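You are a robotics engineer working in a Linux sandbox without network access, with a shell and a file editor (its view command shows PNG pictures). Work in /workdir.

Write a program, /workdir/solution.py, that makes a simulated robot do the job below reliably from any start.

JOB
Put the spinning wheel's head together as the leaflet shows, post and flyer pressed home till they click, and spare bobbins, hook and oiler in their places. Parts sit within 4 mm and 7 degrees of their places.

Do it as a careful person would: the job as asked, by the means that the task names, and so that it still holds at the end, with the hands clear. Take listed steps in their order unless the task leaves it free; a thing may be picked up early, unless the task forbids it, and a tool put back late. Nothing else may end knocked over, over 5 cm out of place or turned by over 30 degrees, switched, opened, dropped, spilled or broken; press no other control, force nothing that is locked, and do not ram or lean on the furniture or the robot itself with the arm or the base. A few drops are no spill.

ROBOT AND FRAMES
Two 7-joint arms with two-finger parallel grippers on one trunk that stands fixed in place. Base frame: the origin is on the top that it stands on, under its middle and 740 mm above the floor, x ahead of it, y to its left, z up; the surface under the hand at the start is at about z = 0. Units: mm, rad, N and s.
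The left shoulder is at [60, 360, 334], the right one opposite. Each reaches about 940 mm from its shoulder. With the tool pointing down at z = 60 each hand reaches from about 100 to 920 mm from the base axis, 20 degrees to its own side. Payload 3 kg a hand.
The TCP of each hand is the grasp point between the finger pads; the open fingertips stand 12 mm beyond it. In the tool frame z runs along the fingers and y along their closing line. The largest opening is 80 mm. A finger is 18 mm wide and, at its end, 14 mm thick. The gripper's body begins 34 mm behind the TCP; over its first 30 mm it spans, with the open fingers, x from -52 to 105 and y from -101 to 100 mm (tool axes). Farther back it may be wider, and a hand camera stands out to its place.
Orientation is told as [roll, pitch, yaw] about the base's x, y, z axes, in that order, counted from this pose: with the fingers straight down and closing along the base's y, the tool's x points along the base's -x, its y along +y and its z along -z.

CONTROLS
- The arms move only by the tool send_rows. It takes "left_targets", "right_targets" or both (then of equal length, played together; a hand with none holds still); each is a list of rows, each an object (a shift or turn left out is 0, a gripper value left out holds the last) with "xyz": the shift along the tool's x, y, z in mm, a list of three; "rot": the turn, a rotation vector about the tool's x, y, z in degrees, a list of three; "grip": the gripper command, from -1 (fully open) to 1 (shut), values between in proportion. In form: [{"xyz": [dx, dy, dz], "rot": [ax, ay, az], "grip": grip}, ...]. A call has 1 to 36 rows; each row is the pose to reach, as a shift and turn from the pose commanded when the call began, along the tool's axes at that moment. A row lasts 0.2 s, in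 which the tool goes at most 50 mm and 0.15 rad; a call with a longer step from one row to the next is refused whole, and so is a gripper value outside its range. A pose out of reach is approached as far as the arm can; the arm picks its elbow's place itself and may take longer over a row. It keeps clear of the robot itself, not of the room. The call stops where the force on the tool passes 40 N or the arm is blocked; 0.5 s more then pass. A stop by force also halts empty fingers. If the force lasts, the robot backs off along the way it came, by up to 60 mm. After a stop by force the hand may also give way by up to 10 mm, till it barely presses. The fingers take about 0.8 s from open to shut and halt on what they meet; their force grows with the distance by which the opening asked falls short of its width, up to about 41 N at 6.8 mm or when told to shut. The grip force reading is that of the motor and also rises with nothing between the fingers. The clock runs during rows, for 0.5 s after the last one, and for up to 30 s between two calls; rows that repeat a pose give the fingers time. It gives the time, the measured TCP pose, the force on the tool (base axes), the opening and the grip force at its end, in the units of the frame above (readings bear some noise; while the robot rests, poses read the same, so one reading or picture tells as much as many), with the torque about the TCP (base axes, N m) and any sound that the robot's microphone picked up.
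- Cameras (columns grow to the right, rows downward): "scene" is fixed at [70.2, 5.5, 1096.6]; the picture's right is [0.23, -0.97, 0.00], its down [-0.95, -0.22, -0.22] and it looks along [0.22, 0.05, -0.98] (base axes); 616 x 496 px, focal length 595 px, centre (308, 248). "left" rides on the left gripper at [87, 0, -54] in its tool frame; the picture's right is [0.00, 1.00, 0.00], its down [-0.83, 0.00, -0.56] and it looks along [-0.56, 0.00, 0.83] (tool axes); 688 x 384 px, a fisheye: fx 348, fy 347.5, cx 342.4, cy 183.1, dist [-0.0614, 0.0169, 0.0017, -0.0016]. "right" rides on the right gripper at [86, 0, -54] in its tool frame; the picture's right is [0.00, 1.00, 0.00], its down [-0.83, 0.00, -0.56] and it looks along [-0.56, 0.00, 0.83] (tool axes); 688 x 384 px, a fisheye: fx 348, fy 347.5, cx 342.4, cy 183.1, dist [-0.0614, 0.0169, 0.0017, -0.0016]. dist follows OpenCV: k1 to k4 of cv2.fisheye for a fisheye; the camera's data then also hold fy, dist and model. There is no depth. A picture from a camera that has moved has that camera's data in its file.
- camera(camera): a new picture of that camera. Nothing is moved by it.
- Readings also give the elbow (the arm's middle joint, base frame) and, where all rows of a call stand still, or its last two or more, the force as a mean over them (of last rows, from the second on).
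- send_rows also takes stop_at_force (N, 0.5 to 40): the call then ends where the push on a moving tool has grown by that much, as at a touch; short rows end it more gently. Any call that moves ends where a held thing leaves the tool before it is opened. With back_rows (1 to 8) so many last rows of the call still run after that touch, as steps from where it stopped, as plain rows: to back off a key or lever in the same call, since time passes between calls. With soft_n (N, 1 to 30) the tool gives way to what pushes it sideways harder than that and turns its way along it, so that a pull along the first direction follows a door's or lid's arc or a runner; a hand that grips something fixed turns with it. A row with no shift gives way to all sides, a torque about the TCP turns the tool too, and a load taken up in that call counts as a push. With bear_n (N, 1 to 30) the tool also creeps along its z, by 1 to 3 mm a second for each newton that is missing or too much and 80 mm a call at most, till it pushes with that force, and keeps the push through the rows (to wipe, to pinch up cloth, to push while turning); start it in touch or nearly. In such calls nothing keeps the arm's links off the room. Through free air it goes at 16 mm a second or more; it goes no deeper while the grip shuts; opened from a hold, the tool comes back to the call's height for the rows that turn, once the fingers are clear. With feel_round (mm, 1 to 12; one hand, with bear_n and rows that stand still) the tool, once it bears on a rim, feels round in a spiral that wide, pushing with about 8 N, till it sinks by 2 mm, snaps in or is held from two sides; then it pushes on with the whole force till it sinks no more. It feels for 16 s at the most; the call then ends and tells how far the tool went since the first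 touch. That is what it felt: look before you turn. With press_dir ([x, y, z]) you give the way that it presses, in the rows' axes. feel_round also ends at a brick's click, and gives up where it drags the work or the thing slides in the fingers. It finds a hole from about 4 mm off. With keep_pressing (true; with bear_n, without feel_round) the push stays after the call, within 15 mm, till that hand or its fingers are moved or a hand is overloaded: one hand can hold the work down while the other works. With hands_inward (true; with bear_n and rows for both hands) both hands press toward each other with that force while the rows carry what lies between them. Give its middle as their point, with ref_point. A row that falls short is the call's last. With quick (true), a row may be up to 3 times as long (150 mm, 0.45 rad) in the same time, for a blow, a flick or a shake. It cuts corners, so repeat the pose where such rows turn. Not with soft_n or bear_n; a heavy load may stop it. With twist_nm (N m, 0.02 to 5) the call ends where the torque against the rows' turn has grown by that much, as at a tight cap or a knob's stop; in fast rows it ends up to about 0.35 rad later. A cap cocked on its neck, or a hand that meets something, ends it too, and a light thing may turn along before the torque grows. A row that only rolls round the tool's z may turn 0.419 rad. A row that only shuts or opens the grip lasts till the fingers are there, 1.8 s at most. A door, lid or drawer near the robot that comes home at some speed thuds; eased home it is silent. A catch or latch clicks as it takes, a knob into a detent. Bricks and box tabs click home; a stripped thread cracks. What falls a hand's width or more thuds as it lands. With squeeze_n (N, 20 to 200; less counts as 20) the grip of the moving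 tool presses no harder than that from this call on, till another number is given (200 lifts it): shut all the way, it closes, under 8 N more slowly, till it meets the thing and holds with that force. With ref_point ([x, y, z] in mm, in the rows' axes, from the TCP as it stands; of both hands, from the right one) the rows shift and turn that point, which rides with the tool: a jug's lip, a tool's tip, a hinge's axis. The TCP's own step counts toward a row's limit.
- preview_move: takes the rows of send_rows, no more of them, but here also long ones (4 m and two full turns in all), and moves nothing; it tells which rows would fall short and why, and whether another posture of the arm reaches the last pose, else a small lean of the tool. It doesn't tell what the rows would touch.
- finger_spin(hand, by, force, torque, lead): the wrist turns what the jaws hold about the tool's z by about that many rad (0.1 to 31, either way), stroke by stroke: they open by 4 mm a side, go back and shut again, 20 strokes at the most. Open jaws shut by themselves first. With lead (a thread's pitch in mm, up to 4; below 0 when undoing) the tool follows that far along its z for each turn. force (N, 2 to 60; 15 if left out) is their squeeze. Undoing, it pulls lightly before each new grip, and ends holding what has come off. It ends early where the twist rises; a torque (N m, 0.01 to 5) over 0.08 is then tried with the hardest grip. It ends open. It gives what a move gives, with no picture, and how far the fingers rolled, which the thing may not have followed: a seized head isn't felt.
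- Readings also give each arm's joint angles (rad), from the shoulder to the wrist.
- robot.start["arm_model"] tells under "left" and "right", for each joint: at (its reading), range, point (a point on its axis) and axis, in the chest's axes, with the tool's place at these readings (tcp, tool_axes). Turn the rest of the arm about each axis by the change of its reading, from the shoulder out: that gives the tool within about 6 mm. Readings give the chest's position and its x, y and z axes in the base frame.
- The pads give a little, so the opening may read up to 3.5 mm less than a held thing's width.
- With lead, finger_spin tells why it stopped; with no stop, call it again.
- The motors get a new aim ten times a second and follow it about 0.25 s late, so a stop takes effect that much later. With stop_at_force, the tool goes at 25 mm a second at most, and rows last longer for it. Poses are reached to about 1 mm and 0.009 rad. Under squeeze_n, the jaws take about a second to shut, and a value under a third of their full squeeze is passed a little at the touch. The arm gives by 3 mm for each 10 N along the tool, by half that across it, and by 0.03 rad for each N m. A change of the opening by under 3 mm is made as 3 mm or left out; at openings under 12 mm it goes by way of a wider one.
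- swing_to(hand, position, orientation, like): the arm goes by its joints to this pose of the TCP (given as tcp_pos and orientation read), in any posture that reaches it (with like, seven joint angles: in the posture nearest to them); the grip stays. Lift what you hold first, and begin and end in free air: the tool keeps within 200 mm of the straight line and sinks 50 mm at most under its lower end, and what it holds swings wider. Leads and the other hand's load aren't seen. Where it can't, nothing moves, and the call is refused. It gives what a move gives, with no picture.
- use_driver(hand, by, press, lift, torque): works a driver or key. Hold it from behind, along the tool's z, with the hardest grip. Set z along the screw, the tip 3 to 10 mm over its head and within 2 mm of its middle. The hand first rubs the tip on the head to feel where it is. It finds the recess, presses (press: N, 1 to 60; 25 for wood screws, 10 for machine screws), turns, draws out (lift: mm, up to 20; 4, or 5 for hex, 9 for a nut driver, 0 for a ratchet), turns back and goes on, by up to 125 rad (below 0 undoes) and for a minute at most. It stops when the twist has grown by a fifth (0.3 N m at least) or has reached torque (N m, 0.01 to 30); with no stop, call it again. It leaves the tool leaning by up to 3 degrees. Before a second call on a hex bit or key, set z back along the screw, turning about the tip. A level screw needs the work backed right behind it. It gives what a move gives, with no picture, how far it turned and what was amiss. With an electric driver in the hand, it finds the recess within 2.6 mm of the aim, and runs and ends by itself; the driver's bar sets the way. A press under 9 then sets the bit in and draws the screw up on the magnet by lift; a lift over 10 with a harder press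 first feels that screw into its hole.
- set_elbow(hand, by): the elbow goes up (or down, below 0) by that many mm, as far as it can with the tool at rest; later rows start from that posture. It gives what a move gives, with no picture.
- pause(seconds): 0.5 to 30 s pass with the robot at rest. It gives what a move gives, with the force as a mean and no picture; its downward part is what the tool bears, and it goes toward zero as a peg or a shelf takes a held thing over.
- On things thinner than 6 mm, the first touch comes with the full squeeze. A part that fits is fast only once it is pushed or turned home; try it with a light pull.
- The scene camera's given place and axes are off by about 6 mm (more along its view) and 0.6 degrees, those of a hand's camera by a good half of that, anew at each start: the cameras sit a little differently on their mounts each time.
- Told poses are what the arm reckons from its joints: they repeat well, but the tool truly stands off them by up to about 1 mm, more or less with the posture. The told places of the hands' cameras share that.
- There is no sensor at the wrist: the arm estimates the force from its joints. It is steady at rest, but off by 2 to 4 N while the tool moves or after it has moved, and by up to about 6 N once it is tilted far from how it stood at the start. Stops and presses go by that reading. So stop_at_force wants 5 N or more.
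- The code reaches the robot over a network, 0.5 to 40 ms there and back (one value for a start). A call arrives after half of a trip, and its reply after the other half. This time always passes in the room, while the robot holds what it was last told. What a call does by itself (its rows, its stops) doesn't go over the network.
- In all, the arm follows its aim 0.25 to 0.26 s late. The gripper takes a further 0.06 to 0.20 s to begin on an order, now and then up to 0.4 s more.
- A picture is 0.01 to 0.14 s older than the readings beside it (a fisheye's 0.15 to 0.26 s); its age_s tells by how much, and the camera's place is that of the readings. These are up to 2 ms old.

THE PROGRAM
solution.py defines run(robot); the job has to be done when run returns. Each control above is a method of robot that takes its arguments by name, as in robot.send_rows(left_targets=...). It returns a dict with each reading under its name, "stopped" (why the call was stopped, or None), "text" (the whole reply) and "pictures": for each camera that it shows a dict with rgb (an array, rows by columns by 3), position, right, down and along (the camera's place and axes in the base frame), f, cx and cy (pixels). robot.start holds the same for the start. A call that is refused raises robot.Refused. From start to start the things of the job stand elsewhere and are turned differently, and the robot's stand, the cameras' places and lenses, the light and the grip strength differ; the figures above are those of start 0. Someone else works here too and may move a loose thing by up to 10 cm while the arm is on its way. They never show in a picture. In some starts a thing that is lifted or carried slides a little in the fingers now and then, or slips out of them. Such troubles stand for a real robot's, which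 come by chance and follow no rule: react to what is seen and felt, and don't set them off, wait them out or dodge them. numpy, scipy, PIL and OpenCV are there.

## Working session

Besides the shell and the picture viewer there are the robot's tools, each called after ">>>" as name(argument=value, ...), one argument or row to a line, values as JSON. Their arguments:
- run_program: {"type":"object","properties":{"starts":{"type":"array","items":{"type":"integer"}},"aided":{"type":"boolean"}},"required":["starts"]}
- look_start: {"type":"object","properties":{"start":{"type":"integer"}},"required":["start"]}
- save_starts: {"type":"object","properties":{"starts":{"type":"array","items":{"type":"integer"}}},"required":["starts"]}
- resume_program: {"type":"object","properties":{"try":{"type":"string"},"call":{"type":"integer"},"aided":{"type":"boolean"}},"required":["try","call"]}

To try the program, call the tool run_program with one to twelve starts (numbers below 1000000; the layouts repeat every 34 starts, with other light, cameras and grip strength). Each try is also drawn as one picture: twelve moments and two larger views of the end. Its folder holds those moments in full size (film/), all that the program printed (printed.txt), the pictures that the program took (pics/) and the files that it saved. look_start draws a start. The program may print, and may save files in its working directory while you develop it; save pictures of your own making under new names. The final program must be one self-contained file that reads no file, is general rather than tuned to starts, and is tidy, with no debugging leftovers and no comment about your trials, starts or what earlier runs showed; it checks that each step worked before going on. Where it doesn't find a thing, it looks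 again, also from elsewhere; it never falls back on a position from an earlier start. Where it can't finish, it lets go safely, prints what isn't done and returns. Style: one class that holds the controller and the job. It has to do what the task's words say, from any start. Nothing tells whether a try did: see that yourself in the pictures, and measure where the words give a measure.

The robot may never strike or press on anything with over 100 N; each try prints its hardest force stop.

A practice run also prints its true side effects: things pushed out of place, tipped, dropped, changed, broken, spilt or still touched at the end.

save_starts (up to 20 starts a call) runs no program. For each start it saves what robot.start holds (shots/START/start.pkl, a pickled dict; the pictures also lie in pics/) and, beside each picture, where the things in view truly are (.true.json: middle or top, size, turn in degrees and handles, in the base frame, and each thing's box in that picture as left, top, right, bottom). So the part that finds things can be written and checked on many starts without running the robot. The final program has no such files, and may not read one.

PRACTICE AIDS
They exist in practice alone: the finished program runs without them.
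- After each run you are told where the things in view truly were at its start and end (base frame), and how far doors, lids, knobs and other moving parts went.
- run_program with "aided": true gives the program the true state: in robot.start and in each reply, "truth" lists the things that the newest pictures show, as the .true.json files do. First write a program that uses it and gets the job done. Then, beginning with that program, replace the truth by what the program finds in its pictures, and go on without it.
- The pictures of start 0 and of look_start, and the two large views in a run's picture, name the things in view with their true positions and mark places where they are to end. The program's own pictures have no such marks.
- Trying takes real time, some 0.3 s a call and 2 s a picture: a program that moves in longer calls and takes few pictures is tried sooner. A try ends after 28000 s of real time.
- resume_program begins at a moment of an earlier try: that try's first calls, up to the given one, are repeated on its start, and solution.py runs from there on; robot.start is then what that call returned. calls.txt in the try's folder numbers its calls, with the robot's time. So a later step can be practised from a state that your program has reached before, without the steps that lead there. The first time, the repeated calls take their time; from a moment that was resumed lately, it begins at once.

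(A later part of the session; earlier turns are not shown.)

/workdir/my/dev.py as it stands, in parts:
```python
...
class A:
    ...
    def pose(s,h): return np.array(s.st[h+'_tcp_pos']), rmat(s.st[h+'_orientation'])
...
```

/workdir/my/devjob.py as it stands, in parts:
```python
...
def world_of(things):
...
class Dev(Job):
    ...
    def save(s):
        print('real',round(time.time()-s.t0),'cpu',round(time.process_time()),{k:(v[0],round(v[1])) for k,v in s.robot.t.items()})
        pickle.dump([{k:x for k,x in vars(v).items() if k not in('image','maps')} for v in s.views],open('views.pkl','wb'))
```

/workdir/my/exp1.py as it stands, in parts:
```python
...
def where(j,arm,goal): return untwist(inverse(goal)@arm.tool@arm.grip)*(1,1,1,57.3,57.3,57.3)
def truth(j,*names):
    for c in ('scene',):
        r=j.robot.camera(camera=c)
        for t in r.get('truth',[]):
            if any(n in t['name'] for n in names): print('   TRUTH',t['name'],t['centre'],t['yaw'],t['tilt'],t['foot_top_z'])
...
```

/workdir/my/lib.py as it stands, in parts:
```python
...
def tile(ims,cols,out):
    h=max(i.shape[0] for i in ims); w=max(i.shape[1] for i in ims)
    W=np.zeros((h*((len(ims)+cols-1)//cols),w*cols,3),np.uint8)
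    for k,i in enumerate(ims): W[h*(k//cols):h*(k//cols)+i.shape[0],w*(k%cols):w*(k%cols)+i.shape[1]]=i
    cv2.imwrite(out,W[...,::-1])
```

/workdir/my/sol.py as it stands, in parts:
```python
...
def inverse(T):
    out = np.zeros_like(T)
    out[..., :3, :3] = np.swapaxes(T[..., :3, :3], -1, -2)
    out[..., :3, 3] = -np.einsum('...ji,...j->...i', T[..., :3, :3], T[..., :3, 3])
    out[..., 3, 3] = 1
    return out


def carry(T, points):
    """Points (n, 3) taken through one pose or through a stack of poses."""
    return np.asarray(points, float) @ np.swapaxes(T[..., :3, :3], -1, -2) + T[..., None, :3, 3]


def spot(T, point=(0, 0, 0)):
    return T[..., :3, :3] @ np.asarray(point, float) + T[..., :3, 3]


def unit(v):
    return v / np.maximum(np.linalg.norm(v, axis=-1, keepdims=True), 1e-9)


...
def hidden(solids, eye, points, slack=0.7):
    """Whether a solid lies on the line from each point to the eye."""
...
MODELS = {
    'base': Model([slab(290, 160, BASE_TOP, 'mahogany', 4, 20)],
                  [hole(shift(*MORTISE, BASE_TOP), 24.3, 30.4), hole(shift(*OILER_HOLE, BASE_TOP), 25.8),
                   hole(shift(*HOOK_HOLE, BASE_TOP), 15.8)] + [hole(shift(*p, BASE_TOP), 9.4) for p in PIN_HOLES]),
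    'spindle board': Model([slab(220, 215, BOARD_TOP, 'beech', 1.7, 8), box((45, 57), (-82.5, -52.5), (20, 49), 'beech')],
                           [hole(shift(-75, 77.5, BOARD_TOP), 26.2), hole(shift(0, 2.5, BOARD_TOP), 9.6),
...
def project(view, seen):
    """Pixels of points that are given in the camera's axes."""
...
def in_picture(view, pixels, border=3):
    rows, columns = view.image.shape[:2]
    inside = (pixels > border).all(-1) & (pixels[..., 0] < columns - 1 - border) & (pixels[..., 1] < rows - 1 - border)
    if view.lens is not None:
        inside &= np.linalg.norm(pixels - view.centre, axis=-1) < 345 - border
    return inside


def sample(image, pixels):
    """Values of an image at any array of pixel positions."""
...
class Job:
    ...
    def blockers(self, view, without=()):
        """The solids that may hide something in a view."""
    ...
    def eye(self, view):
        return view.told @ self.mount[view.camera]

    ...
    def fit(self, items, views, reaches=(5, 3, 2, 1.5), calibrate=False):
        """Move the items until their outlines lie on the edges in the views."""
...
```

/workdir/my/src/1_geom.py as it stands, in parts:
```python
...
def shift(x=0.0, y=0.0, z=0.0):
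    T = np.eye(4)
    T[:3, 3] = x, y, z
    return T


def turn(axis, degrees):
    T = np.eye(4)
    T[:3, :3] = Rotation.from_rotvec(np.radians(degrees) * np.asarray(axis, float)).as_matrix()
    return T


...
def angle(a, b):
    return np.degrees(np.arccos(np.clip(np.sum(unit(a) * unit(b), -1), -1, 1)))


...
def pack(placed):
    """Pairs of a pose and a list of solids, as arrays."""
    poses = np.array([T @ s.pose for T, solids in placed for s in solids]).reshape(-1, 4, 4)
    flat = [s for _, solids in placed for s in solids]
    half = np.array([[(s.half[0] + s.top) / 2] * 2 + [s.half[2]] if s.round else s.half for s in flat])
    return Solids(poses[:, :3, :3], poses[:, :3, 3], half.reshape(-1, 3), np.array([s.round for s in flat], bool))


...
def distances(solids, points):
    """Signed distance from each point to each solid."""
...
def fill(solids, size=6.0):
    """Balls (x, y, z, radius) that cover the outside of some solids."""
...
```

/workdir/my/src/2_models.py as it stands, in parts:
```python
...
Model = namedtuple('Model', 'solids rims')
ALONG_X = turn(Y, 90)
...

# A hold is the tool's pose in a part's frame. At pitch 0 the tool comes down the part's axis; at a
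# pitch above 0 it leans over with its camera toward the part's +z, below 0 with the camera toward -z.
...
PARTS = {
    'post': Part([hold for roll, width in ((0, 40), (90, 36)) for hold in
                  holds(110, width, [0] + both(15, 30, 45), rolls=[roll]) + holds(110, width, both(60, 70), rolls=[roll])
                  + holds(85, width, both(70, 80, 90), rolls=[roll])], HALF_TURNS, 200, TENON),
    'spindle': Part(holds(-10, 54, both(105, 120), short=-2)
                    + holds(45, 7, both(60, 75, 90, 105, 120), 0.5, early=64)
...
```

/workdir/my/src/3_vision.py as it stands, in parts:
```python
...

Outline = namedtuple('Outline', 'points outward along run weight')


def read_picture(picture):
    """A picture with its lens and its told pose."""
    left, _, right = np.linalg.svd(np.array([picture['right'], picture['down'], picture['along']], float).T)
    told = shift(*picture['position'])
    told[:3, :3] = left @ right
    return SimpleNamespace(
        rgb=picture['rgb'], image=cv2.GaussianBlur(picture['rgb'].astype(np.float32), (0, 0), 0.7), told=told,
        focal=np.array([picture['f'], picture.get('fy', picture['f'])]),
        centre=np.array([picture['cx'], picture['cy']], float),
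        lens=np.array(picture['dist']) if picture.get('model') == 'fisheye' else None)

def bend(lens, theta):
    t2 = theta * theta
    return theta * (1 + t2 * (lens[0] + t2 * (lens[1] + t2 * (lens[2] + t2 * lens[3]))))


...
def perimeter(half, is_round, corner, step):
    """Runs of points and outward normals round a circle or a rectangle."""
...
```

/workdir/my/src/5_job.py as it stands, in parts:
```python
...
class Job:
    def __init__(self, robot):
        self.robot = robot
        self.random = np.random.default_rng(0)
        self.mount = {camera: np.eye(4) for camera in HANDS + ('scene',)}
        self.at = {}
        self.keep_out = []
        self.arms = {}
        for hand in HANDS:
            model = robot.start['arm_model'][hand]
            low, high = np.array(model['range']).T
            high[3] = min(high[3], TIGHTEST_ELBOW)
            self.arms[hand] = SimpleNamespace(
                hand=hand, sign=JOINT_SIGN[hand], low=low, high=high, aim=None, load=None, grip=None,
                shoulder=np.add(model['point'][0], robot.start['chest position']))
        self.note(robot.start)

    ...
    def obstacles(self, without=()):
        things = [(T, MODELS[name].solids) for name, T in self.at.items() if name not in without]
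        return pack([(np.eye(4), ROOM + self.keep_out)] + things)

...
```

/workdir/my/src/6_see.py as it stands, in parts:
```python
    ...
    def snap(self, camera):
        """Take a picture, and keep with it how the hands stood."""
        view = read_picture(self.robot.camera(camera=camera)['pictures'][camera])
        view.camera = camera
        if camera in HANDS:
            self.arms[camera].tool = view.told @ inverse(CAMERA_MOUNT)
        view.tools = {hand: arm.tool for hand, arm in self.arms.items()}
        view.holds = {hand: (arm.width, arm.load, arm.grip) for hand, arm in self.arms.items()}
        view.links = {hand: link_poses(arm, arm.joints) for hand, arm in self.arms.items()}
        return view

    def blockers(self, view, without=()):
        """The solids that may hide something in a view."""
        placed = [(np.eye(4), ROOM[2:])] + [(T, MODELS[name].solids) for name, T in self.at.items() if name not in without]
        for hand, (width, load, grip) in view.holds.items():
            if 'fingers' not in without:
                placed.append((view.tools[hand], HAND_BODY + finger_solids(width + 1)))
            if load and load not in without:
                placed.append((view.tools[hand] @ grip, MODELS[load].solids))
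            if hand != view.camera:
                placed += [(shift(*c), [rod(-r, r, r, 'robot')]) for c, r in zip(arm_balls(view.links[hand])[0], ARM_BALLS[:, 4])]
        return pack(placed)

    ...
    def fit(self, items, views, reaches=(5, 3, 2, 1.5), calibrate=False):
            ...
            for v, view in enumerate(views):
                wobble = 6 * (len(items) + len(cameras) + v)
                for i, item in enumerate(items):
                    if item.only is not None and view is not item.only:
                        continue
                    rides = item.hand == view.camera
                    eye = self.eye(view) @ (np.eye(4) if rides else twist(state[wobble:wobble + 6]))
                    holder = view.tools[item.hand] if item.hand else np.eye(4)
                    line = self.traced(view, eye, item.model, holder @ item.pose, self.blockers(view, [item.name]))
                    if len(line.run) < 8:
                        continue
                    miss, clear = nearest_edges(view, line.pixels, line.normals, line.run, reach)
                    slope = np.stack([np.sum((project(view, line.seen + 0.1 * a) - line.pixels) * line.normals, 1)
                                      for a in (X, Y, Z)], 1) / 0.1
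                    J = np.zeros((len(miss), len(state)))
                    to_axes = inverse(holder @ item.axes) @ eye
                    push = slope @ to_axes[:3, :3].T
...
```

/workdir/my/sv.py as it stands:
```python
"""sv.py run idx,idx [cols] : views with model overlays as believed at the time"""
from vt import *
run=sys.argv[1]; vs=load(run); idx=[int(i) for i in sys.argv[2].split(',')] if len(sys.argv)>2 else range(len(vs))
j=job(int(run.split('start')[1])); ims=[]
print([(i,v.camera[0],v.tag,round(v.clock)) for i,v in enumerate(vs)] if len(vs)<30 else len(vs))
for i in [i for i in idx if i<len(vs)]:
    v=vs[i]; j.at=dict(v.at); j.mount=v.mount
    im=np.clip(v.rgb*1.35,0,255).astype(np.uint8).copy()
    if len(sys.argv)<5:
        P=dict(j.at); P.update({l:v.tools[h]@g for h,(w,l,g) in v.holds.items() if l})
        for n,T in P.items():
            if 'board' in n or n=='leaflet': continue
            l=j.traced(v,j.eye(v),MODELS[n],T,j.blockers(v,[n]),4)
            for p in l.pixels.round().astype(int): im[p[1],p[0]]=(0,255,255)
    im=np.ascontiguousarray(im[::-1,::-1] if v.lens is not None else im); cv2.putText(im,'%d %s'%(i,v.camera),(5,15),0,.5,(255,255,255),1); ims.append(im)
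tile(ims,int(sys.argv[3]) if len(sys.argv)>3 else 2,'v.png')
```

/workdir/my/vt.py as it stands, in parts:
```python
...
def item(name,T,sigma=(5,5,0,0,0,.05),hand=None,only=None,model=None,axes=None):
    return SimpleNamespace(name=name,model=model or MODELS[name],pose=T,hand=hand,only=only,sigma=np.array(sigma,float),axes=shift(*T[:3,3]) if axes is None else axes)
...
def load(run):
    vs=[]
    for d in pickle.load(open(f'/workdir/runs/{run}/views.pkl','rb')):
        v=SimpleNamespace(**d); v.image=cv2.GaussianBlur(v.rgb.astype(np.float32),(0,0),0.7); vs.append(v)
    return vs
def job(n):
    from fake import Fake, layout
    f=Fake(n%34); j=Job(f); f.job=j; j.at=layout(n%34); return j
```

View /workdir/my/v.png

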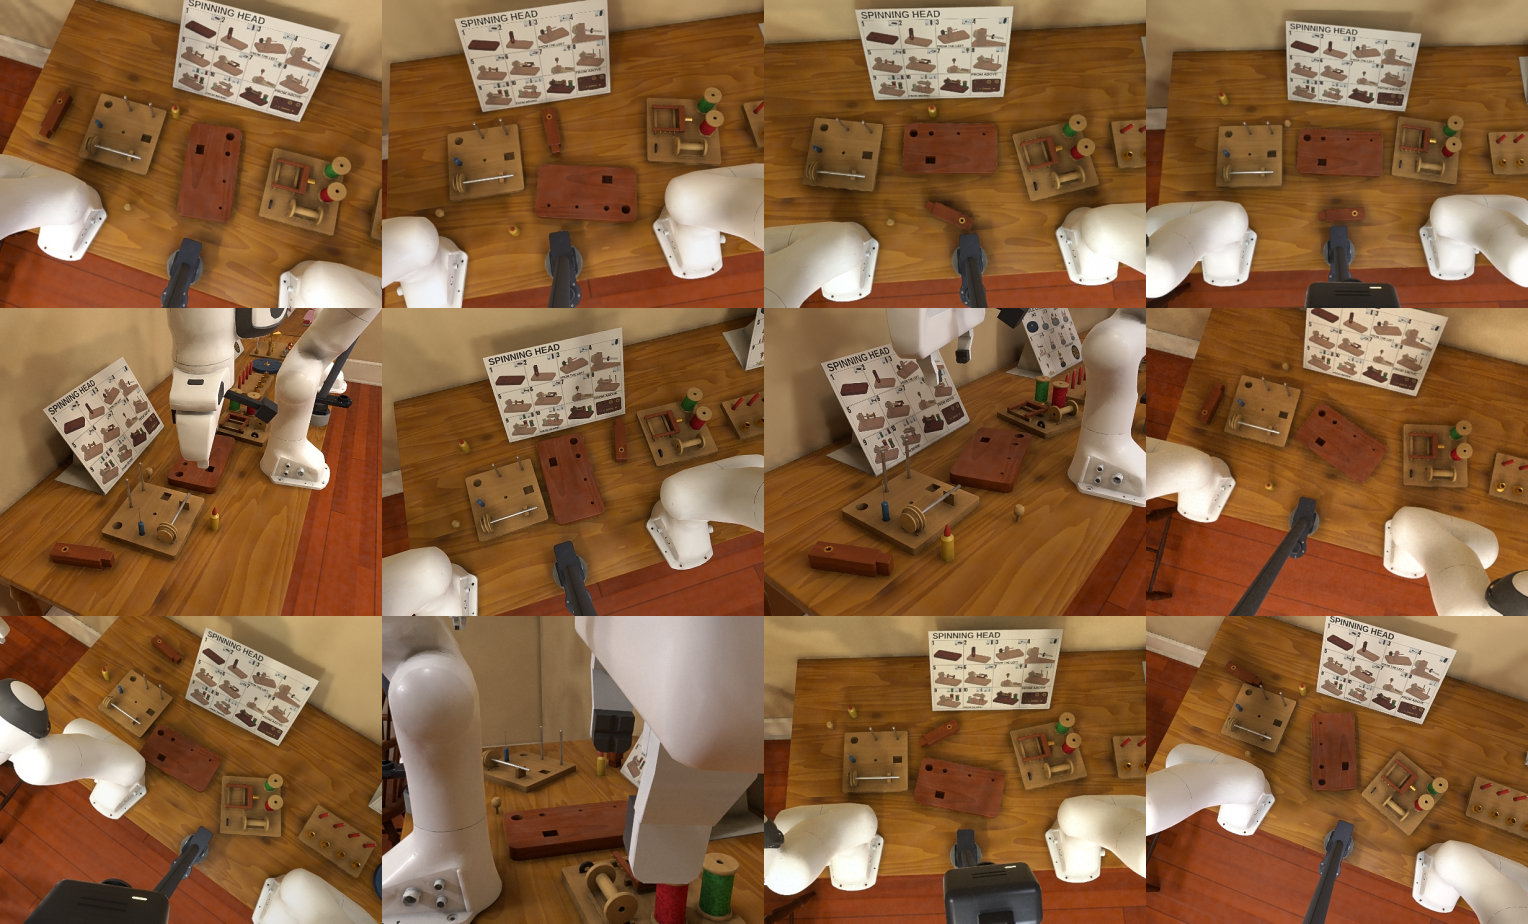

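```bash
cd /workdir/my; cat > c2.py <<'E'
from vt import *
import json
for s in range(34,46):
    vs=load(f'018_start{s}'); print(s,spot(vs[5].told),vs[5].focal,vs[5].rgb.shape,[ (h,spot(T).round()) for h,T in vs[5].tools.items()])
for s in range(34):
    p=pickle.load(open(f'/workdir/shots/{s}/start.pkl','rb'))['pictures']['scene']; print(s,np.round(p['position']),round(p['f']),end='; ')
E
python3 c2.py; python3 sv.py 018_start43 0,1,2,3,4,5 2 x
```

```text
34 [  49.2  -17.7 1088. ] [590.6 590.6] (496, 616, 3) [('left', array([139., 852., 387.])), ('right', array([ 138., -853.,  386.]))]
35 [ -72.3  -29.3 1059. ] [589.9 589.9] (496, 616, 3) [('left', array([138., 852., 387.])), ('right', array([ 138., -852.,  387.]))]
36 [  80.2   32.9 1075.4] [568.1 568.1] (496, 616, 3) [('left', array([138., 852., 387.])), ('right', array([ 138., -852.,  387.]))]
37 [ -82.8   13.7 1401.5] [681.4 681.4] (496, 616, 3) [('left', array([139., 852., 387.])), ('right', array([ 138., -852.,  387.]))]
38 [ -37.5 1295.   707.6] [546.2 546.2] (496, 616, 3) [('left', array([139., 853., 387.])), ('right', array([ 139., -852.,  387.]))]
39 [ -50.     9.5 1029.2] [526.1 526.1] (496, 616, 3) [('left', array([139., 852., 387.])), ('right', array([ 138., -853.,  387.]))]
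40 [-212.2 1296.5  543.2] [680.1 680.1] (496, 616, 3) [('left', array([138., 853., 387.])), ('right', array([ 138., -852.,  387.]))]
41 [  47.   -97.7 1165.9] [548.7 548.7] (496, 616, 3) [('left', array([138., 852., 386.])), ('right', array([ 138., -852.,  387.]))]
42 [ -40.5  -10.4 1209.6] [523. 523.] (496, 616, 3) [('left', array([138., 852., 387.])), ('right', array([ 139., -852.,  388.]))]
43 [  74.1 -998.8  441.8] [681.4 681.4] (496, 616, 3) [('left', array([139., 852., 387.])), ('right', array([ 139., -852.,  387.]))]
44 [-115.2   40.4 1402.8] [681.4 681.4] (496, 616, 3) [('left', array([138., 852., 386.])), ('right', array([ 138., -852.,  386.]))]
45 [  15.3    6.7 1140.7] [514.6 514.6] (496, 616, 3) [('left', array([139., 852., 387.])), ('right', array([ 138., -852.,  387.]))]
0 [  70.    6. 1097.] 595; 1 [  22.  -26. 1082.] 487; 2 [  23.  -47. 1053.] 521; 3 [  26. -126. 1079.] 586; 4 [ 95. -85. 970.] 503; 5 [  -0. -147. 1068.] 583; 6 [  39.  715. 1143.] 405; 7 [  45.    8. 1190.] 512; 8 [ -30.   -9. 1213.] 517; 9 [  -7. -130. 1030.] 527; 10 [ 31. 745. 730.] 681; 11 [  84.  -82. 1089.] 452; 12 [-764. 1135.  424.] 681; 13 [  38.   -8. 1035.] 527; 14 [  -2.  -36. 1085.] 548; 15 [ -51.  -11. 1041.] 406; 16 [ -79.   13. 1132.] 577; 17 [ -10.   92. 1040.] 490; 18 [ -12.  -13. 1067.] 439; 19 [  42.  -15. 1049.] 434; 20 [ 122.  -32. 1034.] 495; 21 [  -7.   52. 1073.] 511; 22 [-122.    1. 1076.] 671; 23 [  39.   40. 1036.] 561; 24 [ -13.  -19. 1041.] 569; 25 [-146. -142. 1103.] 631; 26 [-196. -559. 1327.] 681; 27 [ -30.   -0. 1022.] 596; 28 [ -32.  364. 1084.] 459; 29 [  52.  -76. 1118.] 572; 30 [ -33. -104. 1047.] 618; 31 [  18.  -97. 1148.] 484; 32 [ 110. -702.  741.] 569; 33 [ -20.   77. 1093.] 537; [(0, 'l', '', 7), (1, 'l', '', 13), (2, 'l', '', 16), (3, 'r', '', 24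), (4, 'r', '', 30), (5, 's', '', 34)]
```

View /workdir/my/v.png

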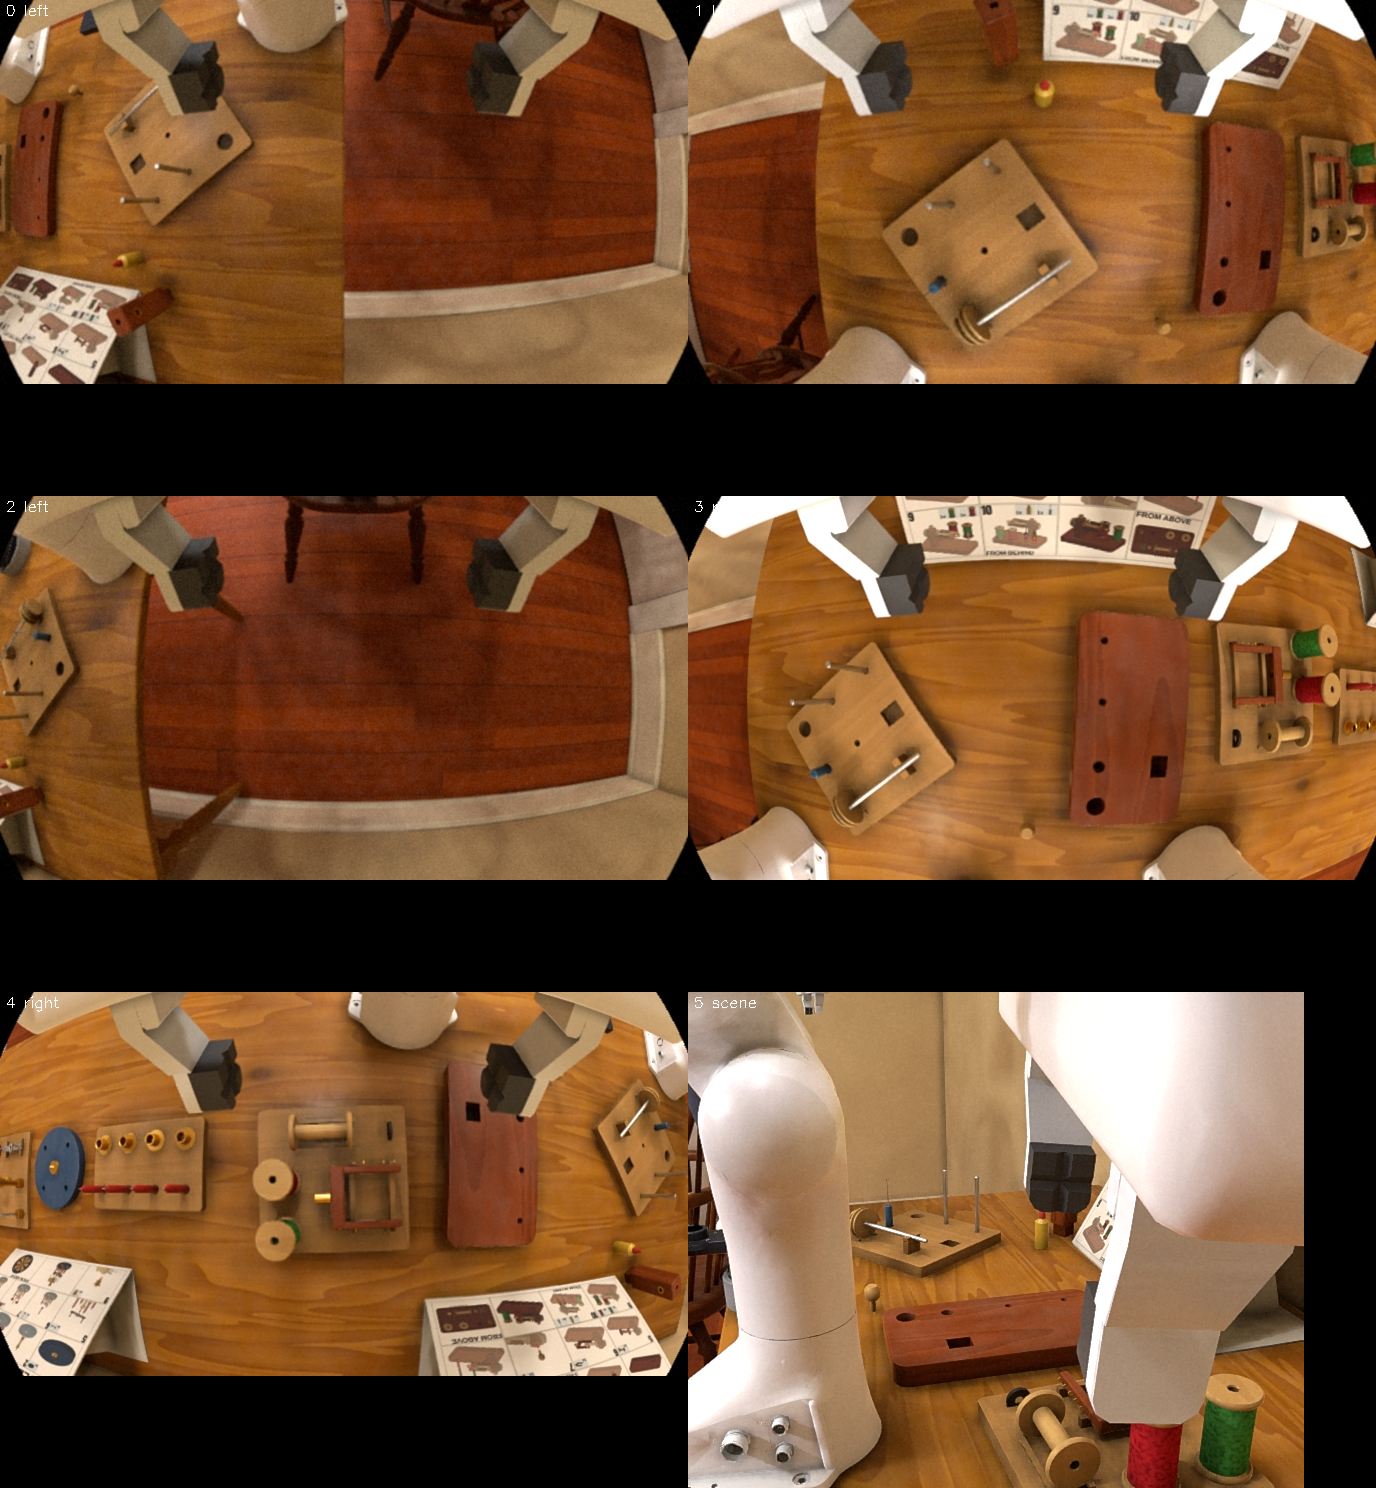

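```bash
cd /workdir/my; cat > c1.py <<'E'
from vt import *
def feats(rgb):
    l=np.log(cv2.GaussianBlur(rgb.astype(np.float32),(0,0),1.0)+8)
    return np.dstack([l[...,1]-l[...,0],l[...,2]-l[...,1],l.mean(-1)])
def surface(model,step=5):
    P=[];N=[];S=[]
    for s in model.solids:
        if s.round:
            for a in np.linspace(0,2*np.pi,12,endpoint=False):
                for z in np.linspace(-.6,.6,3)*s.half[2]:
                    n=np.array([np.cos(a),np.sin(a),0]); r=(s.half[0]+s.top)/2
                    P.append(spot(s.pose,n*r+z*Z));N.append(s.pose[:3,:3]@n);S.append(s.stuff)
                for e in(-1,1):
                    P.append(spot(s.pose,n*r*.6+e*s.half[2]*Z));N.append(s.pose[:3,2]*e);S.append(s.stuff)
        else:
            for ax in range(3):
                for e in(-1,1):
                    for a in np.linspace(-.7,.7,5):
                        for b in np.linspace(-.7,.7,5):
                            p=np.roll([e,a,b],ax)*s.half; n=np.roll([e,0,0],ax)
                            P.append(spot(s.pose,p));N.append(s.pose[:3,:3]@n);S.append(s.stuff)
    return np.array(P),np.array(N),np.array(S)
acc={}; tabs=[]
for s in range(34,46):
    vs=load(f'018_start{s}'); j=job(s)
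    its=[item(n,j.at[n],(6,6,0,0,0,.04)) for n in ('base','spindle board','bobbin board','post','oiler','red bobbin','green bobbin') if n in j.at]
    old=dict(j.at)
    j.fit(its,vs,(8,5,3,2),calibrate=True)
    for i in its: j.at[i.name]=i.pose
    for v in vs:
        F=feats(v.rgb); eye=j.eye(v); B=j.blockers(v)
        g=np.array([(x,y,0) for x in range(130,700,12) for y in range(-600,400,12)],float)
        px=project(v,carry(inverse(eye),g)); k=in_picture(v,px); k[k]=~hidden(B,spot(eye),g[k])
        if k.sum()<100: continue
        f=sample(F,px[k]); t=np.median(f,0); tabs.append(t)
        acc.setdefault('table',[]).append(f-t)
        for n in ('base','spindle board','post','oiler','red bobbin','green bobbin','hook','knob','flyer','washer','empty bobbin','leaflet'):
            if n not in j.at: continue
            P,N,S=surface(MODELS[n]); P=carry(j.at[n],P); N=N@j.at[n][:3,:3].T
            px=project(v,carry(inverse(eye),P)); k=in_picture(v,px)&(np.sum(N*unit(spot(eye)-P),1)>.5)&(np.linalg.norm(spot(eye)-P,axis=1)<(1400 if v.camera=='scene' else 650))
            k[k]=~hidden(B,spot(eye),P[k],2)
            f=sample(F,px)-t
            for st in set(S[k]): acc.setdefault(n+':'+st,[]).append(f[k&(S==st)])
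print(np.percentile(tabs,[0,10,50,90,100],axis=0).T)
for n,a in acc.items():
    a=np.vstack(a); q=np.percentile(a,[5,25,50,75,95],axis=0); print('%-22s'%n,len(a),*[np.round(q[:,i],2) for i in range(3)])
E
time python3 c1.py
```

```text
[[-0.51 -0.49 -0.46 -0.41 -0.36]
 [-1.   -0.96 -0.87 -0.75 -0.47]
 [ 3.93  4.04  4.19  4.31  4.62]]
table                  132849 [-0.06 -0.03  0.    0.03  0.3 ] [-0.24 -0.1   0.    0.13  0.59] [-0.34 -0.12  0.    0.12  0.43]
base:mahogany          1327 [-0.43 -0.24 -0.17 -0.13 -0.03] [-0.17  0.21  0.39  0.48  0.62] [-1.14 -0.35 -0.08  0.04  0.23]
spindle board:beech    2635 [-0.03  0.08  0.13  0.17  0.35] [-0.1   0.2   0.32  0.41  0.74] [-0.69 -0.23  0.29  0.42  0.75]
post:mahogany          2202 [-0.42 -0.28 -0.23 -0.18 -0.04] [-0.27  0.09  0.21  0.33  0.54] [-1.07 -0.39 -0.22 -0.09  0.19]
oiler:red              852 [-0.65 -0.47 -0.28 -0.13  0.01] [-0.23  0.08  0.22  0.35  0.54] [-0.55 -0.23 -0.08  0.05  0.35]
oiler:yellow           344 [-0.18 -0.03  0.07  0.16  0.22] [-0.77 -0.34 -0.08  0.13  0.3 ] [-0.49 -0.19  0.11  0.33  0.66]
hook:steel             806 [-0.04  0.    0.06  0.13  0.26] [-0.1   0.06  0.24  0.38  0.64] [-0.24 -0.03  0.1   0.24  0.35]
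hook:blue              635 [0.18 0.41 0.51 0.61 0.7 ] [0.44 0.75 0.88 0.97 1.05] [-0.53 -0.07  0.07  0.17  0.28]
leaflet:paper          671 [0.07 0.3  0.38 0.39 0.42] [0.59 0.68 0.75 0.78 0.83] [-0.11  0.48  0.89  1.03  1.13]
red bobbin:red         131 [-1.32 -1.18 -1.13 -1.08 -0.04] [0.36 0.66 0.76 0.84 0.93] [-1.13 -0.99 -0.75 -0.58 -0.39]
red bobbin:beech       724 [-0.18  0.1   0.14  0.18  0.21] [0.14 0.24 0.29 0.35 0.42] [-0.38  0.08  0.41  0.51  0.62]
green bobbin:green     137 [0.9  0.96 1.   1.02 1.06] [-0.34 -0.16 -0.08 -0.02  0.04] [-0.78 -0.63 -0.5  -0.39 -0.13]
green bobbin:beech     756 [0.1  0.13 0.15 0.18 0.37] [0.03 0.19 0.26 0.3  0.34] [-0.24  0.09  0.37  0.46  0.54]
knob:beech             844 [-0.04  0.05  0.12  0.16  0.18] [-0.21  0.06  0.25  0.33  0.38] [-0.49 -0.08  0.25  0.41  0.54]
flyer:mahogany         4026 [-0.29 -0.21 -0.16 -0.09  0.08] [-0.06  0.19  0.3   0.37  0.46] [-0.85 -0.34 -0.15 -0.02  0.19]
flyer:brass            419 [-0.05  0.04  0.1   0.15  0.26] [-0.32 -0.12  0.02  0.17  0.32] [-0.4  -0.11  0.09  0.41  0.83]
washer:black           565 [0.05 0.12 0.15 0.19 0.25] [0.19 0.35 0.44 0.53 0.63] [-1.16 -0.69 -0.33 -0.07  0.3 ]
empty bobbin:beech     1605 [0.02 0.09 0.13 0.17 0.22] [0.01 0.19 0.28 0.35 0.43] [-0.46 -0.04  0.23  0.46  0.64]
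real	0m20.676s
user	0m30.503s
sys	0m0.415s
```

```bash
cd /workdir/my; cat > c3.py <<'E'
from vt import *
def feats(rgb):
    l=np.log(cv2.GaussianBlur(rgb.astype(np.float32),(0,0),1.0)+8)
    return np.dstack([l[...,1]-l[...,0],l[...,2]-l[...,1],l.mean(-1)])
ims=[]
for s,i in ((34,1),(34,3),(38,0),(43,3),(40,1),(37,3)):
    v=load(f'018_start{s}')[i]; F=feats(v.rgb); t=np.median(F[100:300,150:550].reshape(-1,3),0); F-=t
    a=F[...,0]; b=F[...,1]
    ims.append(np.clip(np.dstack([128-a*500,128+a*500,100+b*250]),0,255).astype(np.uint8)[::-1,::-1])
tile(ims,2,'v.png')
E
python3 c3.py
```

```text
(no output)
```

View /workdir/my/v.png

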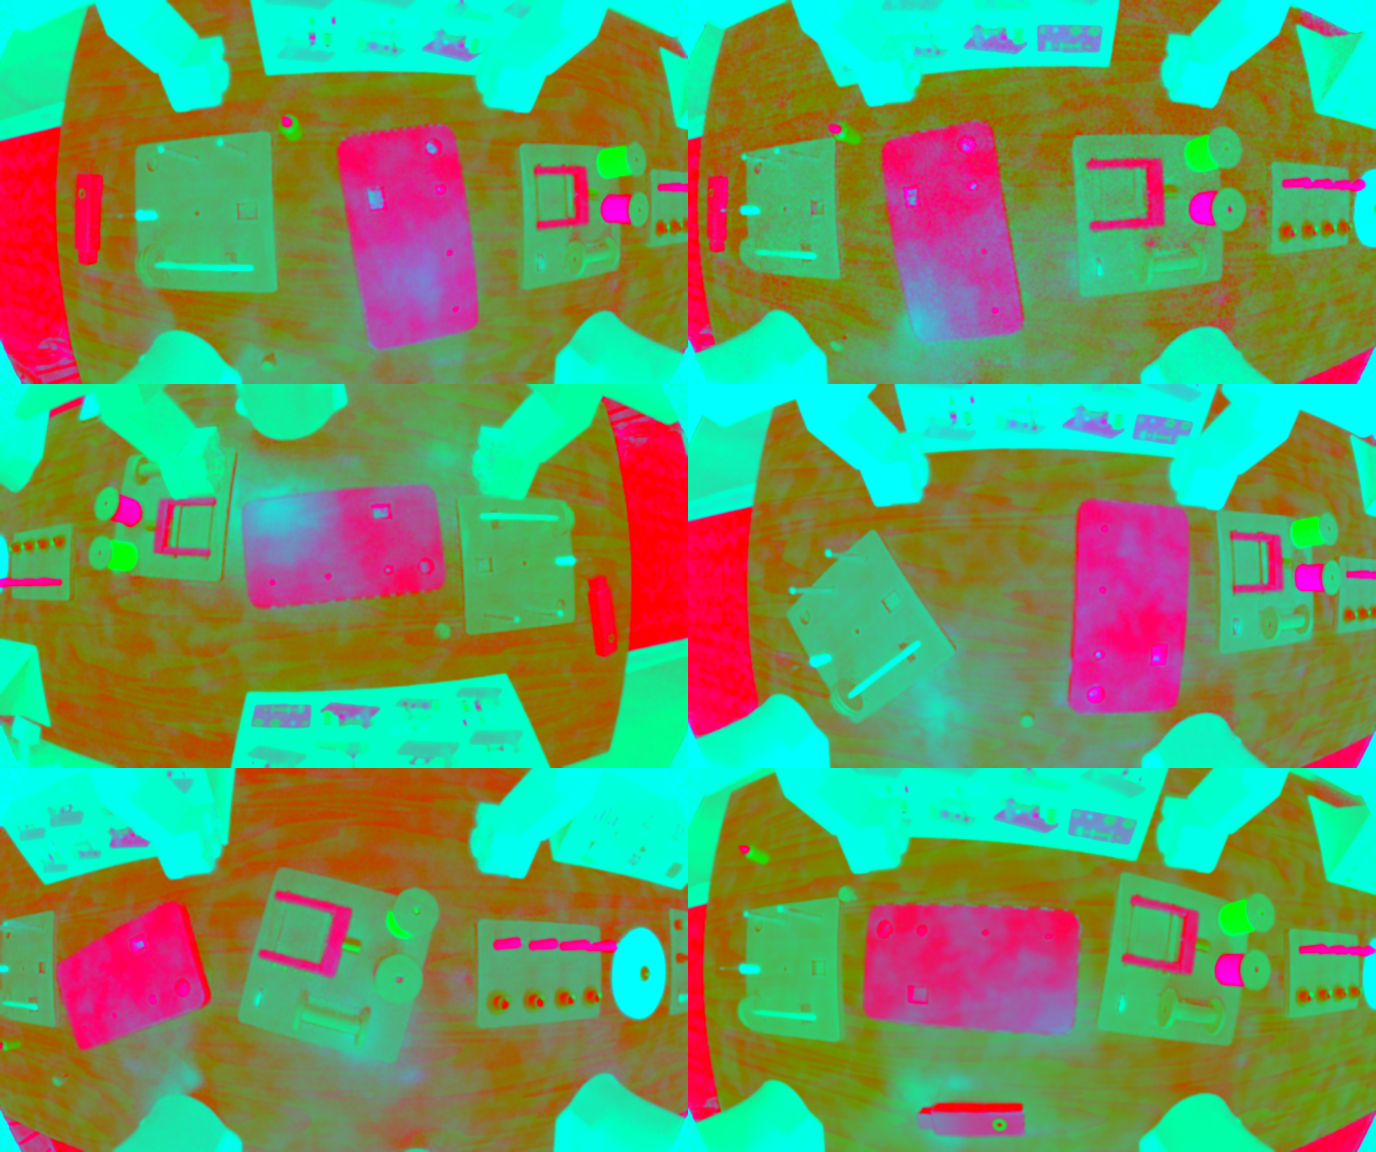

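```bash
cd /workdir/my; python3 - <<'E'
import re
p='src/1_geom.py'; s=open(p).read()
s+='''

def lowest(solids):
    """The height of the lowest point of some solids."""
    up = np.abs(solids.axes[:, 2])
    of_rods = up[:, 2] * solids.half[:, 2] + np.hypot(up[:, 0], up[:, 1]) * solids.half[:, 0]
    return (solids.centre[:, 2] - np.where(solids.round, of_rods, np.sum(up * solids.half, 1))).min()
'''
open(p,'w').write(s)
p='src/2_models.py'; s=open(p).read()
s=s.replace('''# A hold is the tool's pose''','''# The seats that the boards have for their parts.
SEATS = {
    'spindle board': {'spindle': shift(-60.3, -67.5, 47) @ ALONG_X, 'hook': shift(-75, 2.5, 6),
                      'inner pin': shift(0, 77.5, 65), 'outer pin': shift(75, 77.5, 65)},
    'bobbin board': {'washer': shift(-85, -66.7, 25) @ ALONG_X, 'empty bobbin': shift(12.5, -65.5, 45.7) @ ALONG_X,
                     'flyer': shift(-16.8, 27.3, 38) @ ALONG_X,
                     'red bobbin': shift(70, 2.6, 62.5), 'green bobbin': shift(70, 77.6, 62.5)},
}

# How a thing may rest on a flat top: the tilt of its axis, and its roll about that axis.
UPRIGHT_OR_LYING = (0, 0), (90, 0)
RESTS = {'post': ((0, 0), (180, 0), (90, 0), (90, 90)), 'spindle': ((0, 0), (99, 0)), 'flyer': ((88, 0),),
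         'knob': ((0, 0), (180, 0), (78, 0)), 'inner pin': ((90, 0),), 'outer pin': ((90, 0),),
         **dict.fromkeys(('washer', 'empty bobbin', 'red bobbin', 'green bobbin', 'hook', 'oiler'), UPRIGHT_OR_LYING),
         **dict.fromkeys(('base', 'spindle board', 'bobbin board', 'leaflet'), ((0, 0),))}


def combined(placed):
    """One model of several, each at its pose."""
    return Model(*([piece._replace(pose=T @ piece.pose) for T, model in placed for piece in model[kind]] for kind in (0, 1)))


def resting(model, tilt, roll):
    T = turn(Y, tilt) @ turn(Z, roll)
    solids = pack([(T, model.solids)])
    return shift(*-np.average(solids.centre[:, :2], 0, solids.half.prod(1)), -lowest(solids)) @ T


# A hold is the tool's pose''')
open(p,'w').write(s)
p='src/3_vision.py'; s=open(p).read()
s=s.replace('''Outline = namedtuple('Outline', 'points outward along run weight')
''','''Outline = namedtuple('Outline', 'points outward along run weight')

# A tint is the logarithm of green over red and of blue over green, less that of the table.
# Each stuff has a range from matt to shiny, and a tolerance.
TABLE_TINT = -0.46, -0.87
TINTS = {'table': ((-0.04, -0.25), (0.03, 0.1), 0.03), 'beech': ((0.11, 0.2), (0.2, 0.4), 0.035),
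         'mahogany': ((-0.35, 0.05), (-0.08, 0.6), 0.06), 'red': ((-1.3, 0.65), (-0.55, 0.45), 0.13),
         'green': ((1.05, -0.2), (0.7, 0.1), 0.13), 'blue': ((0.45, 0.75), (0.7, 1.05), 0.08),
         'yellow': ((0.13, -0.8), (0.22, -0.1), 0.055), 'brass': ((0.02, -0.3), (0.2, 0.0), 0.05),
         'steel': ((0.22, 0.45), (0.42, 0.8), 0.06), 'black': ((0.15, 0.35), (0.3, 0.7), 0.06),
         'paper': ((0.35, 0.68), (0.42, 0.83), 0.06)}
''')
s=s.replace('''def bend(lens''','''def tints(rgb):
    return np.diff(np.log(cv2.GaussianBlur(rgb.astype(np.float32), (0, 0), 1.0) + 8), axis=2)


def table_tint(rgb):
    """The tint of the table, which is the most common one near its usual value."""
    values, tint = tints(rgb)[::4, ::4].reshape(-1, 2), np.array(TABLE_TINT)
    for width in (0.07, 0.05, 0.04, 0.03, 0.03, 0.03):
        weights = np.exp(-0.5 * np.sum(((values - tint) / (width, 3 * width)) ** 2, 1)) + 1e-9
        tint = np.average(values, 0, weights)
    return tint.astype(np.float32)


def likeness(tint, stuff):
    """From 0 to 1, how much tints look like a stuff."""
    matt, shiny, tolerance = TINTS[stuff]
    scale = np.float32([tolerance, 3 * tolerance])
    off, way = (tint - np.float32(matt)) / scale, np.float32(np.subtract(shiny, matt)) / scale
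    off = off - np.clip(off @ way / (way @ way), 0, 1)[..., None] * way
    return np.exp(-0.5 * np.sum(off * off, -1))


def bend(lens''')
s+='''

def silhouettes(view, eye, placed):
    """The pixels that some solids cover, each list of them at its pose."""
    mask = np.zeros(view.image.shape[:2], np.uint8)
    for T, solids in placed:
        for s in solids:
            ring = np.vstack([points for points, _ in perimeter(s.half, s.round, 0, s.half[:2].max() / 4)])
            seen = carry(inverse(eye) @ T @ s.pose, np.vstack([ring + z * s.half[2] * Z for z in np.linspace(-1, 1, 5)]))
            seen = seen[seen[:, 2] > 0.2 * np.linalg.norm(seen, axis=1)]
            if len(seen):
                cv2.fillConvexPoly(mask, cv2.convexHull(project(view, seen).round().astype(np.int32)), 1)
    return cv2.dilate(mask, np.ones((3, 3))) > 0


def template(model, T, cell):
    """Points just within a resting model and just beside it, by stuff and height; those beside it weigh against."""
    solids = pack([(T, model.solids)])
    reach = np.abs(solids.axes) @ solids.half[..., None]
    low, high = (solids.centre - reach[..., 0]).min(0), (solids.centre + reach[..., 0]).max(0)
    flat = np.stack(np.meshgrid(*(np.arange(low[i] - 4 * cell, high[i] + 4 * cell, cell / 2) for i in (0, 1))), -1).reshape(-1, 2)
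    heights = np.arange(high[2] - 3, 0, -max(high[2] / 7, 8)) if high[2] > 8 else [high[2] / 2]
    stuffs = np.array([s.stuff for s in model.solids])
    layers, covered = [], np.zeros(len(flat), bool)
    for z in heights:
        gaps = distances(solids, np.c_[flat, np.full(len(flat), z)])
        for stuff in np.unique(stuffs):
            gap = gaps[:, stuffs == stuff].min(1)
            within, beside = (gap < 0.5) & ~covered, (gap > 0.7 * cell) & (gap < 3 * cell) & ~covered
            if within.any() and beside.any():
                share = np.sqrt(within.sum())
                weights = share * (within / within.sum() - beside / beside.sum())
                layers.append((stuff, z, flat[within | beside], weights[within | beside]))
        covered |= gaps.min(1) < -3
    total = sum(weights[weights > 0].sum() for *_, weights in layers)
    return [(stuff, z, points, weights / total) for stuff, z, points, weights in layers]
'''
open(p,'w').write(s)
E
cat > src/6_tfind.py <<'E'
    # ------------------------------------------------------------ finding

    def overhead(self, views, masks, grid, stuff, z):
        """A map of how much the spots at a height look like a stuff, and how well each was seen."""
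        total, seen = np.zeros((2,) + grid.shape[:2], np.float32)
        for view, mask in zip(views, masks):
            points = spot(inverse(self.eye(view)), (0, 0, z)) + grid @ self.eye(view)[:2, :3].astype(np.float32)
            pixels = project(view, points)
            tint = sample(np.dstack([view.tint - self.table_tint[view.camera], mask.astype(np.float32)]), pixels)
            weight = in_picture(view, pixels) * (1 - tint[..., 2]) * view.focal[0] ** 2 / np.sum(points ** 2, -1)
            total += weight * likeness(tint[..., :2], stuff)
            seen += weight
        return total / (seen + 0.05), seen

    def guesses(self, name, model, views, area):
        """The resting poses of a model in an area that best match the colours in the views."""
        size = np.ptp(fill(model.solids)[:, :3], axis=0).max() + 12
        cell = float(np.clip(size / 30, 3, 8))
        grid = np.dstack(np.meshgrid(*(np.arange(*span, cell, dtype=np.float32) for span in area), indexing='ij'))
        tops = {top: T for top, T in self.at.items() if top in ('base', *SEATS)} if name in PARTS else {}
        masks = [silhouettes(view, self.eye(view), self.bodies(view, [name, *tops])) for view in views]
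        known, found = self.obstacles([name]), []
        for tilt, roll in RESTS[name]:
            rest = resting(model, tilt, roll)
            layers = template(model, rest, cell)
            maps = [self.overhead(views, masks, grid, stuff, z)[0] for stuff, z, _, _ in layers]
            is_round = tilt % 180 == 0 and all(s.round for s in model.solids)
            for yaw in (0,) if is_round else range(0, 360, 6 if size > 200 else 12):
                score = 0
                for (_, _, points, weights), chart in zip(layers, maps):
                    cells = np.rint(points @ turn(Z, yaw)[:2, :2].T / cell).astype(int)
                    span = np.abs(cells).max()
                    kernel = np.zeros((2 * span + 1,) * 2, np.float32)
                    np.add.at(kernel, tuple((cells + span).T), weights)
                    score = score + cv2.filter2D(chart, -1, kernel, borderType=cv2.BORDER_CONSTANT)
                peaks = np.argwhere((score == cv2.dilate(score, np.ones((9, 9)))) & (score > 0.12))
                found += [(score[i, k], (tilt, roll), shift(*grid[i, k]) @ turn(Z, yaw) @ rest) for i, k in peaks]
        kept = []
        inner = fill(model.solids, 9)[:, :3]
        for score, rest, T in sorted(found, key=lambda guess: -guess[0])[:300]:
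            similar = any(rest == other and np.linalg.norm(carry(T, inner) - carry(S, inner), axis=1).max() < 0.3 * size
                          for _, other, S in kept)
            if not similar and len(kept) < 8 and distances(known, carry(T, inner)).min() > -3:
                kept.append((score, rest, T))
        return kept
E
python3 - <<'E'
p='/workdir/my/src/6_see.py'; s=open(p).read()
s=s.replace('''    def blockers(self, view, without=()):
        """The solids that may hide something in a view."""
''','''    def bodies(self, view, without=()):
        """The solids that may hide something in a view, in lists with their poses."""
''').replace('''ARM_BALLS[:, 4])]
        return pack(placed)''','''ARM_BALLS[:, 4])]
        return placed''').replace("self.blockers(view, [item.name])","pack(self.bodies(view, [item.name]))")
s=s.replace('''        view.camera = camera
''','''        view.camera, view.tint = camera, tints(view.rgb)
        if camera not in self.table_tint:
            self.table_tint[camera] = table_tint(view.rgb)
''')
open(p,'w').write(s)
p='/workdir/my/src/5_job.py'; s=open(p).read()
s=s.replace("        self.at = {}\n","        self.table_tint = {}\n        self.at = {}\n")
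open(p,'w').write(s)
p='/workdir/my/vt.py'; s=open(p).read()
s=s.replace("0.7); vs.append(v)","0.7); v.tint=tints(v.rgb); vs.append(v)")
open(p,'w').write(s)
p='/workdir/my/sv.py'; s=open(p).read()
s=s.replace("j.blockers(v,[n])","pack(j.bodies(v,[n]))")
open(p,'w').write(s)
p='/workdir/my/devjob.py'; s=open(p).read()
s=s.replace("('image','maps')","('image','tint')")
open(p,'w').write(s)
E
./build.sh
cat > d1.py <<'E'
from vt import *
from devjob import world_of
def err(T,S): 
    return '%.0f/%.0f'%(np.linalg.norm(spot(T)-spot(S)),angle(T[:3,2],S[:3,2]) if abs(S[2,2])<.9 else angle(T[:3,0],S[:3,0]))
for s in map(int,sys.argv[1].split(',')):
    vs=load(f'018_start{s}'); j=job(s); W=world_of([t for v in pickle.load(open(f'/workdir/runs/018_start{s}/truth.pkl','rb')) for t in v]); j.at={}
    for v in vs: j.table_tint.setdefault(v.camera,table_tint(v.rgb))
    print(s,{k:np.round(v,2).tolist() for k,v in j.table_tint.items()} if 0 else '')
    for n in ('base','bobbin board','spindle board','leaflet','post','oiler','knob'):
        t=time.time(); m=combined([(np.eye(4),MODELS[n])]+[(T,MODELS[k]) for k,T in SEATS.get(n,{}).items()])
        g=j.guesses(n,m,vs,((0,740),(-900,1100)))
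        print('  %-14s %.1fs'%(n,time.time()-t),['%.2f %s'%(a,err(T,W[n])) for a,r,T in g[:6]])
        j.at[n]=W[n]; j.at.update({k:W[k] for k in SEATS.get(n,{})})
E
python3 d1.py 34,38,43
```

```text
34 
  base           1.2s ['0.68 5/3', '0.68 5/177', '0.42 12/33', '0.39 12/141', '0.38 5/147', '0.38 5/33']
  bobbin board   4.6s ['0.29 5/3', '0.20 573/87', '0.20 566/93', '0.19 571/177', '0.19 22/21', '0.19 575/3']
  spindle board  3.6s ['0.39 5/2', '0.35 5/178', '0.33 5/92', '0.29 7/82', '0.25 18/128', '0.24 26/22']
  leaflet        1.8s ['0.33 745/169', '0.23 741/1', '0.21 756/29', '0.20 57/1', '0.19 831/173', '0.17 46/179']
  post           5.3s ['0.41 4/4', '0.40 2/4', '0.39 106/176', '0.38 106/176', '0.37 574/4', '0.36 546/176']
  oiler          3.7s ['0.17 31/90', '0.16 29/90', '0.16 8/45', '0.13 22/90', '0.13 43/90', '0.12 31/90']
  knob           3.0s ['0.36 122/85', '0.36 117/160', '0.35 102/95', '0.35 104/87', '0.34 113/97', '0.34 1091/79']
38 
  base           0.8s ['0.67 6/180', '0.66 6/0', '0.40 14/30', '0.40 18/150', '0.36 13/150', '0.36 6/30']
  bobbin board   3.7s ['0.25 6/2', '0.18 589/94', '0.18 587/176', '0.17 588/86', '0.17 590/4', '0.16 26/22']
  spindle board  2.7s ['0.36 2/3', '0.31 7/177', '0.31 3/87', '0.28 6/87', '0.25 1410/177', '0.24 10/111']
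  leaflet        1.7s ['0.34 933/3', '0.30 1012/177', '0.26 880/165', '0.25 1039/9', '0.21 862/27', '0.20 57/3']
  post           4.8s ['0.44 6/4', '0.43 7/4', '0.43 108/176', '0.43 109/176', '0.39 170/164', '0.37 252/164']
  oiler          3.1s ['0.19 1545/90', '0.19 1587/90', '0.17 1163/43', '0.15 1529/90', '0.15 1535/90', '0.14 1503/90']
  knob           3.5s ['0.44 2/74', '0.40 1187/88', '0.38 928/79', '0.38 1194/82', '0.38 1181/96', '0.37 1177/102']
43 
  base           1.1s ['0.67 6/178', '0.66 6/2', '0.43 6/28', '0.43 14/152', '0.38 6/38', '0.38 6/142']
  bobbin board   3.9s ['0.25 7/2', '0.17 638/124', '0.17 645/146', '0.16 641/34', '0.16 639/56', '0.15 23/26']
  spindle board  2.8s ['0.37 3/0', '0.32 3/180', '0.30 2/90', '0.29 3/90', '0.27 905/144', '0.24 920/36']
  leaflet        1.3s ['0.22 92/168', '0.21 52/0', '0.19 94/180', '0.15 78/12', '0.12 152/174']
  post           4.2s ['0.36 21/128', '0.35 105/52', '0.30 608/90', '0.29 608/106', '0.29 1001/90', '0.28 1051/154']
  oiler          3.0s ['0.20 5/156', '0.17 17/90', '0.17 43/90', '0.15 31/90', '0.15 28/90', '0.13 45/90']
  knob           2.7s ['0.41 12/18', '0.40 820/92', '0.40 808/78', '0.39 817/85', '0.39 801/81', '0.39 834/18']
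```

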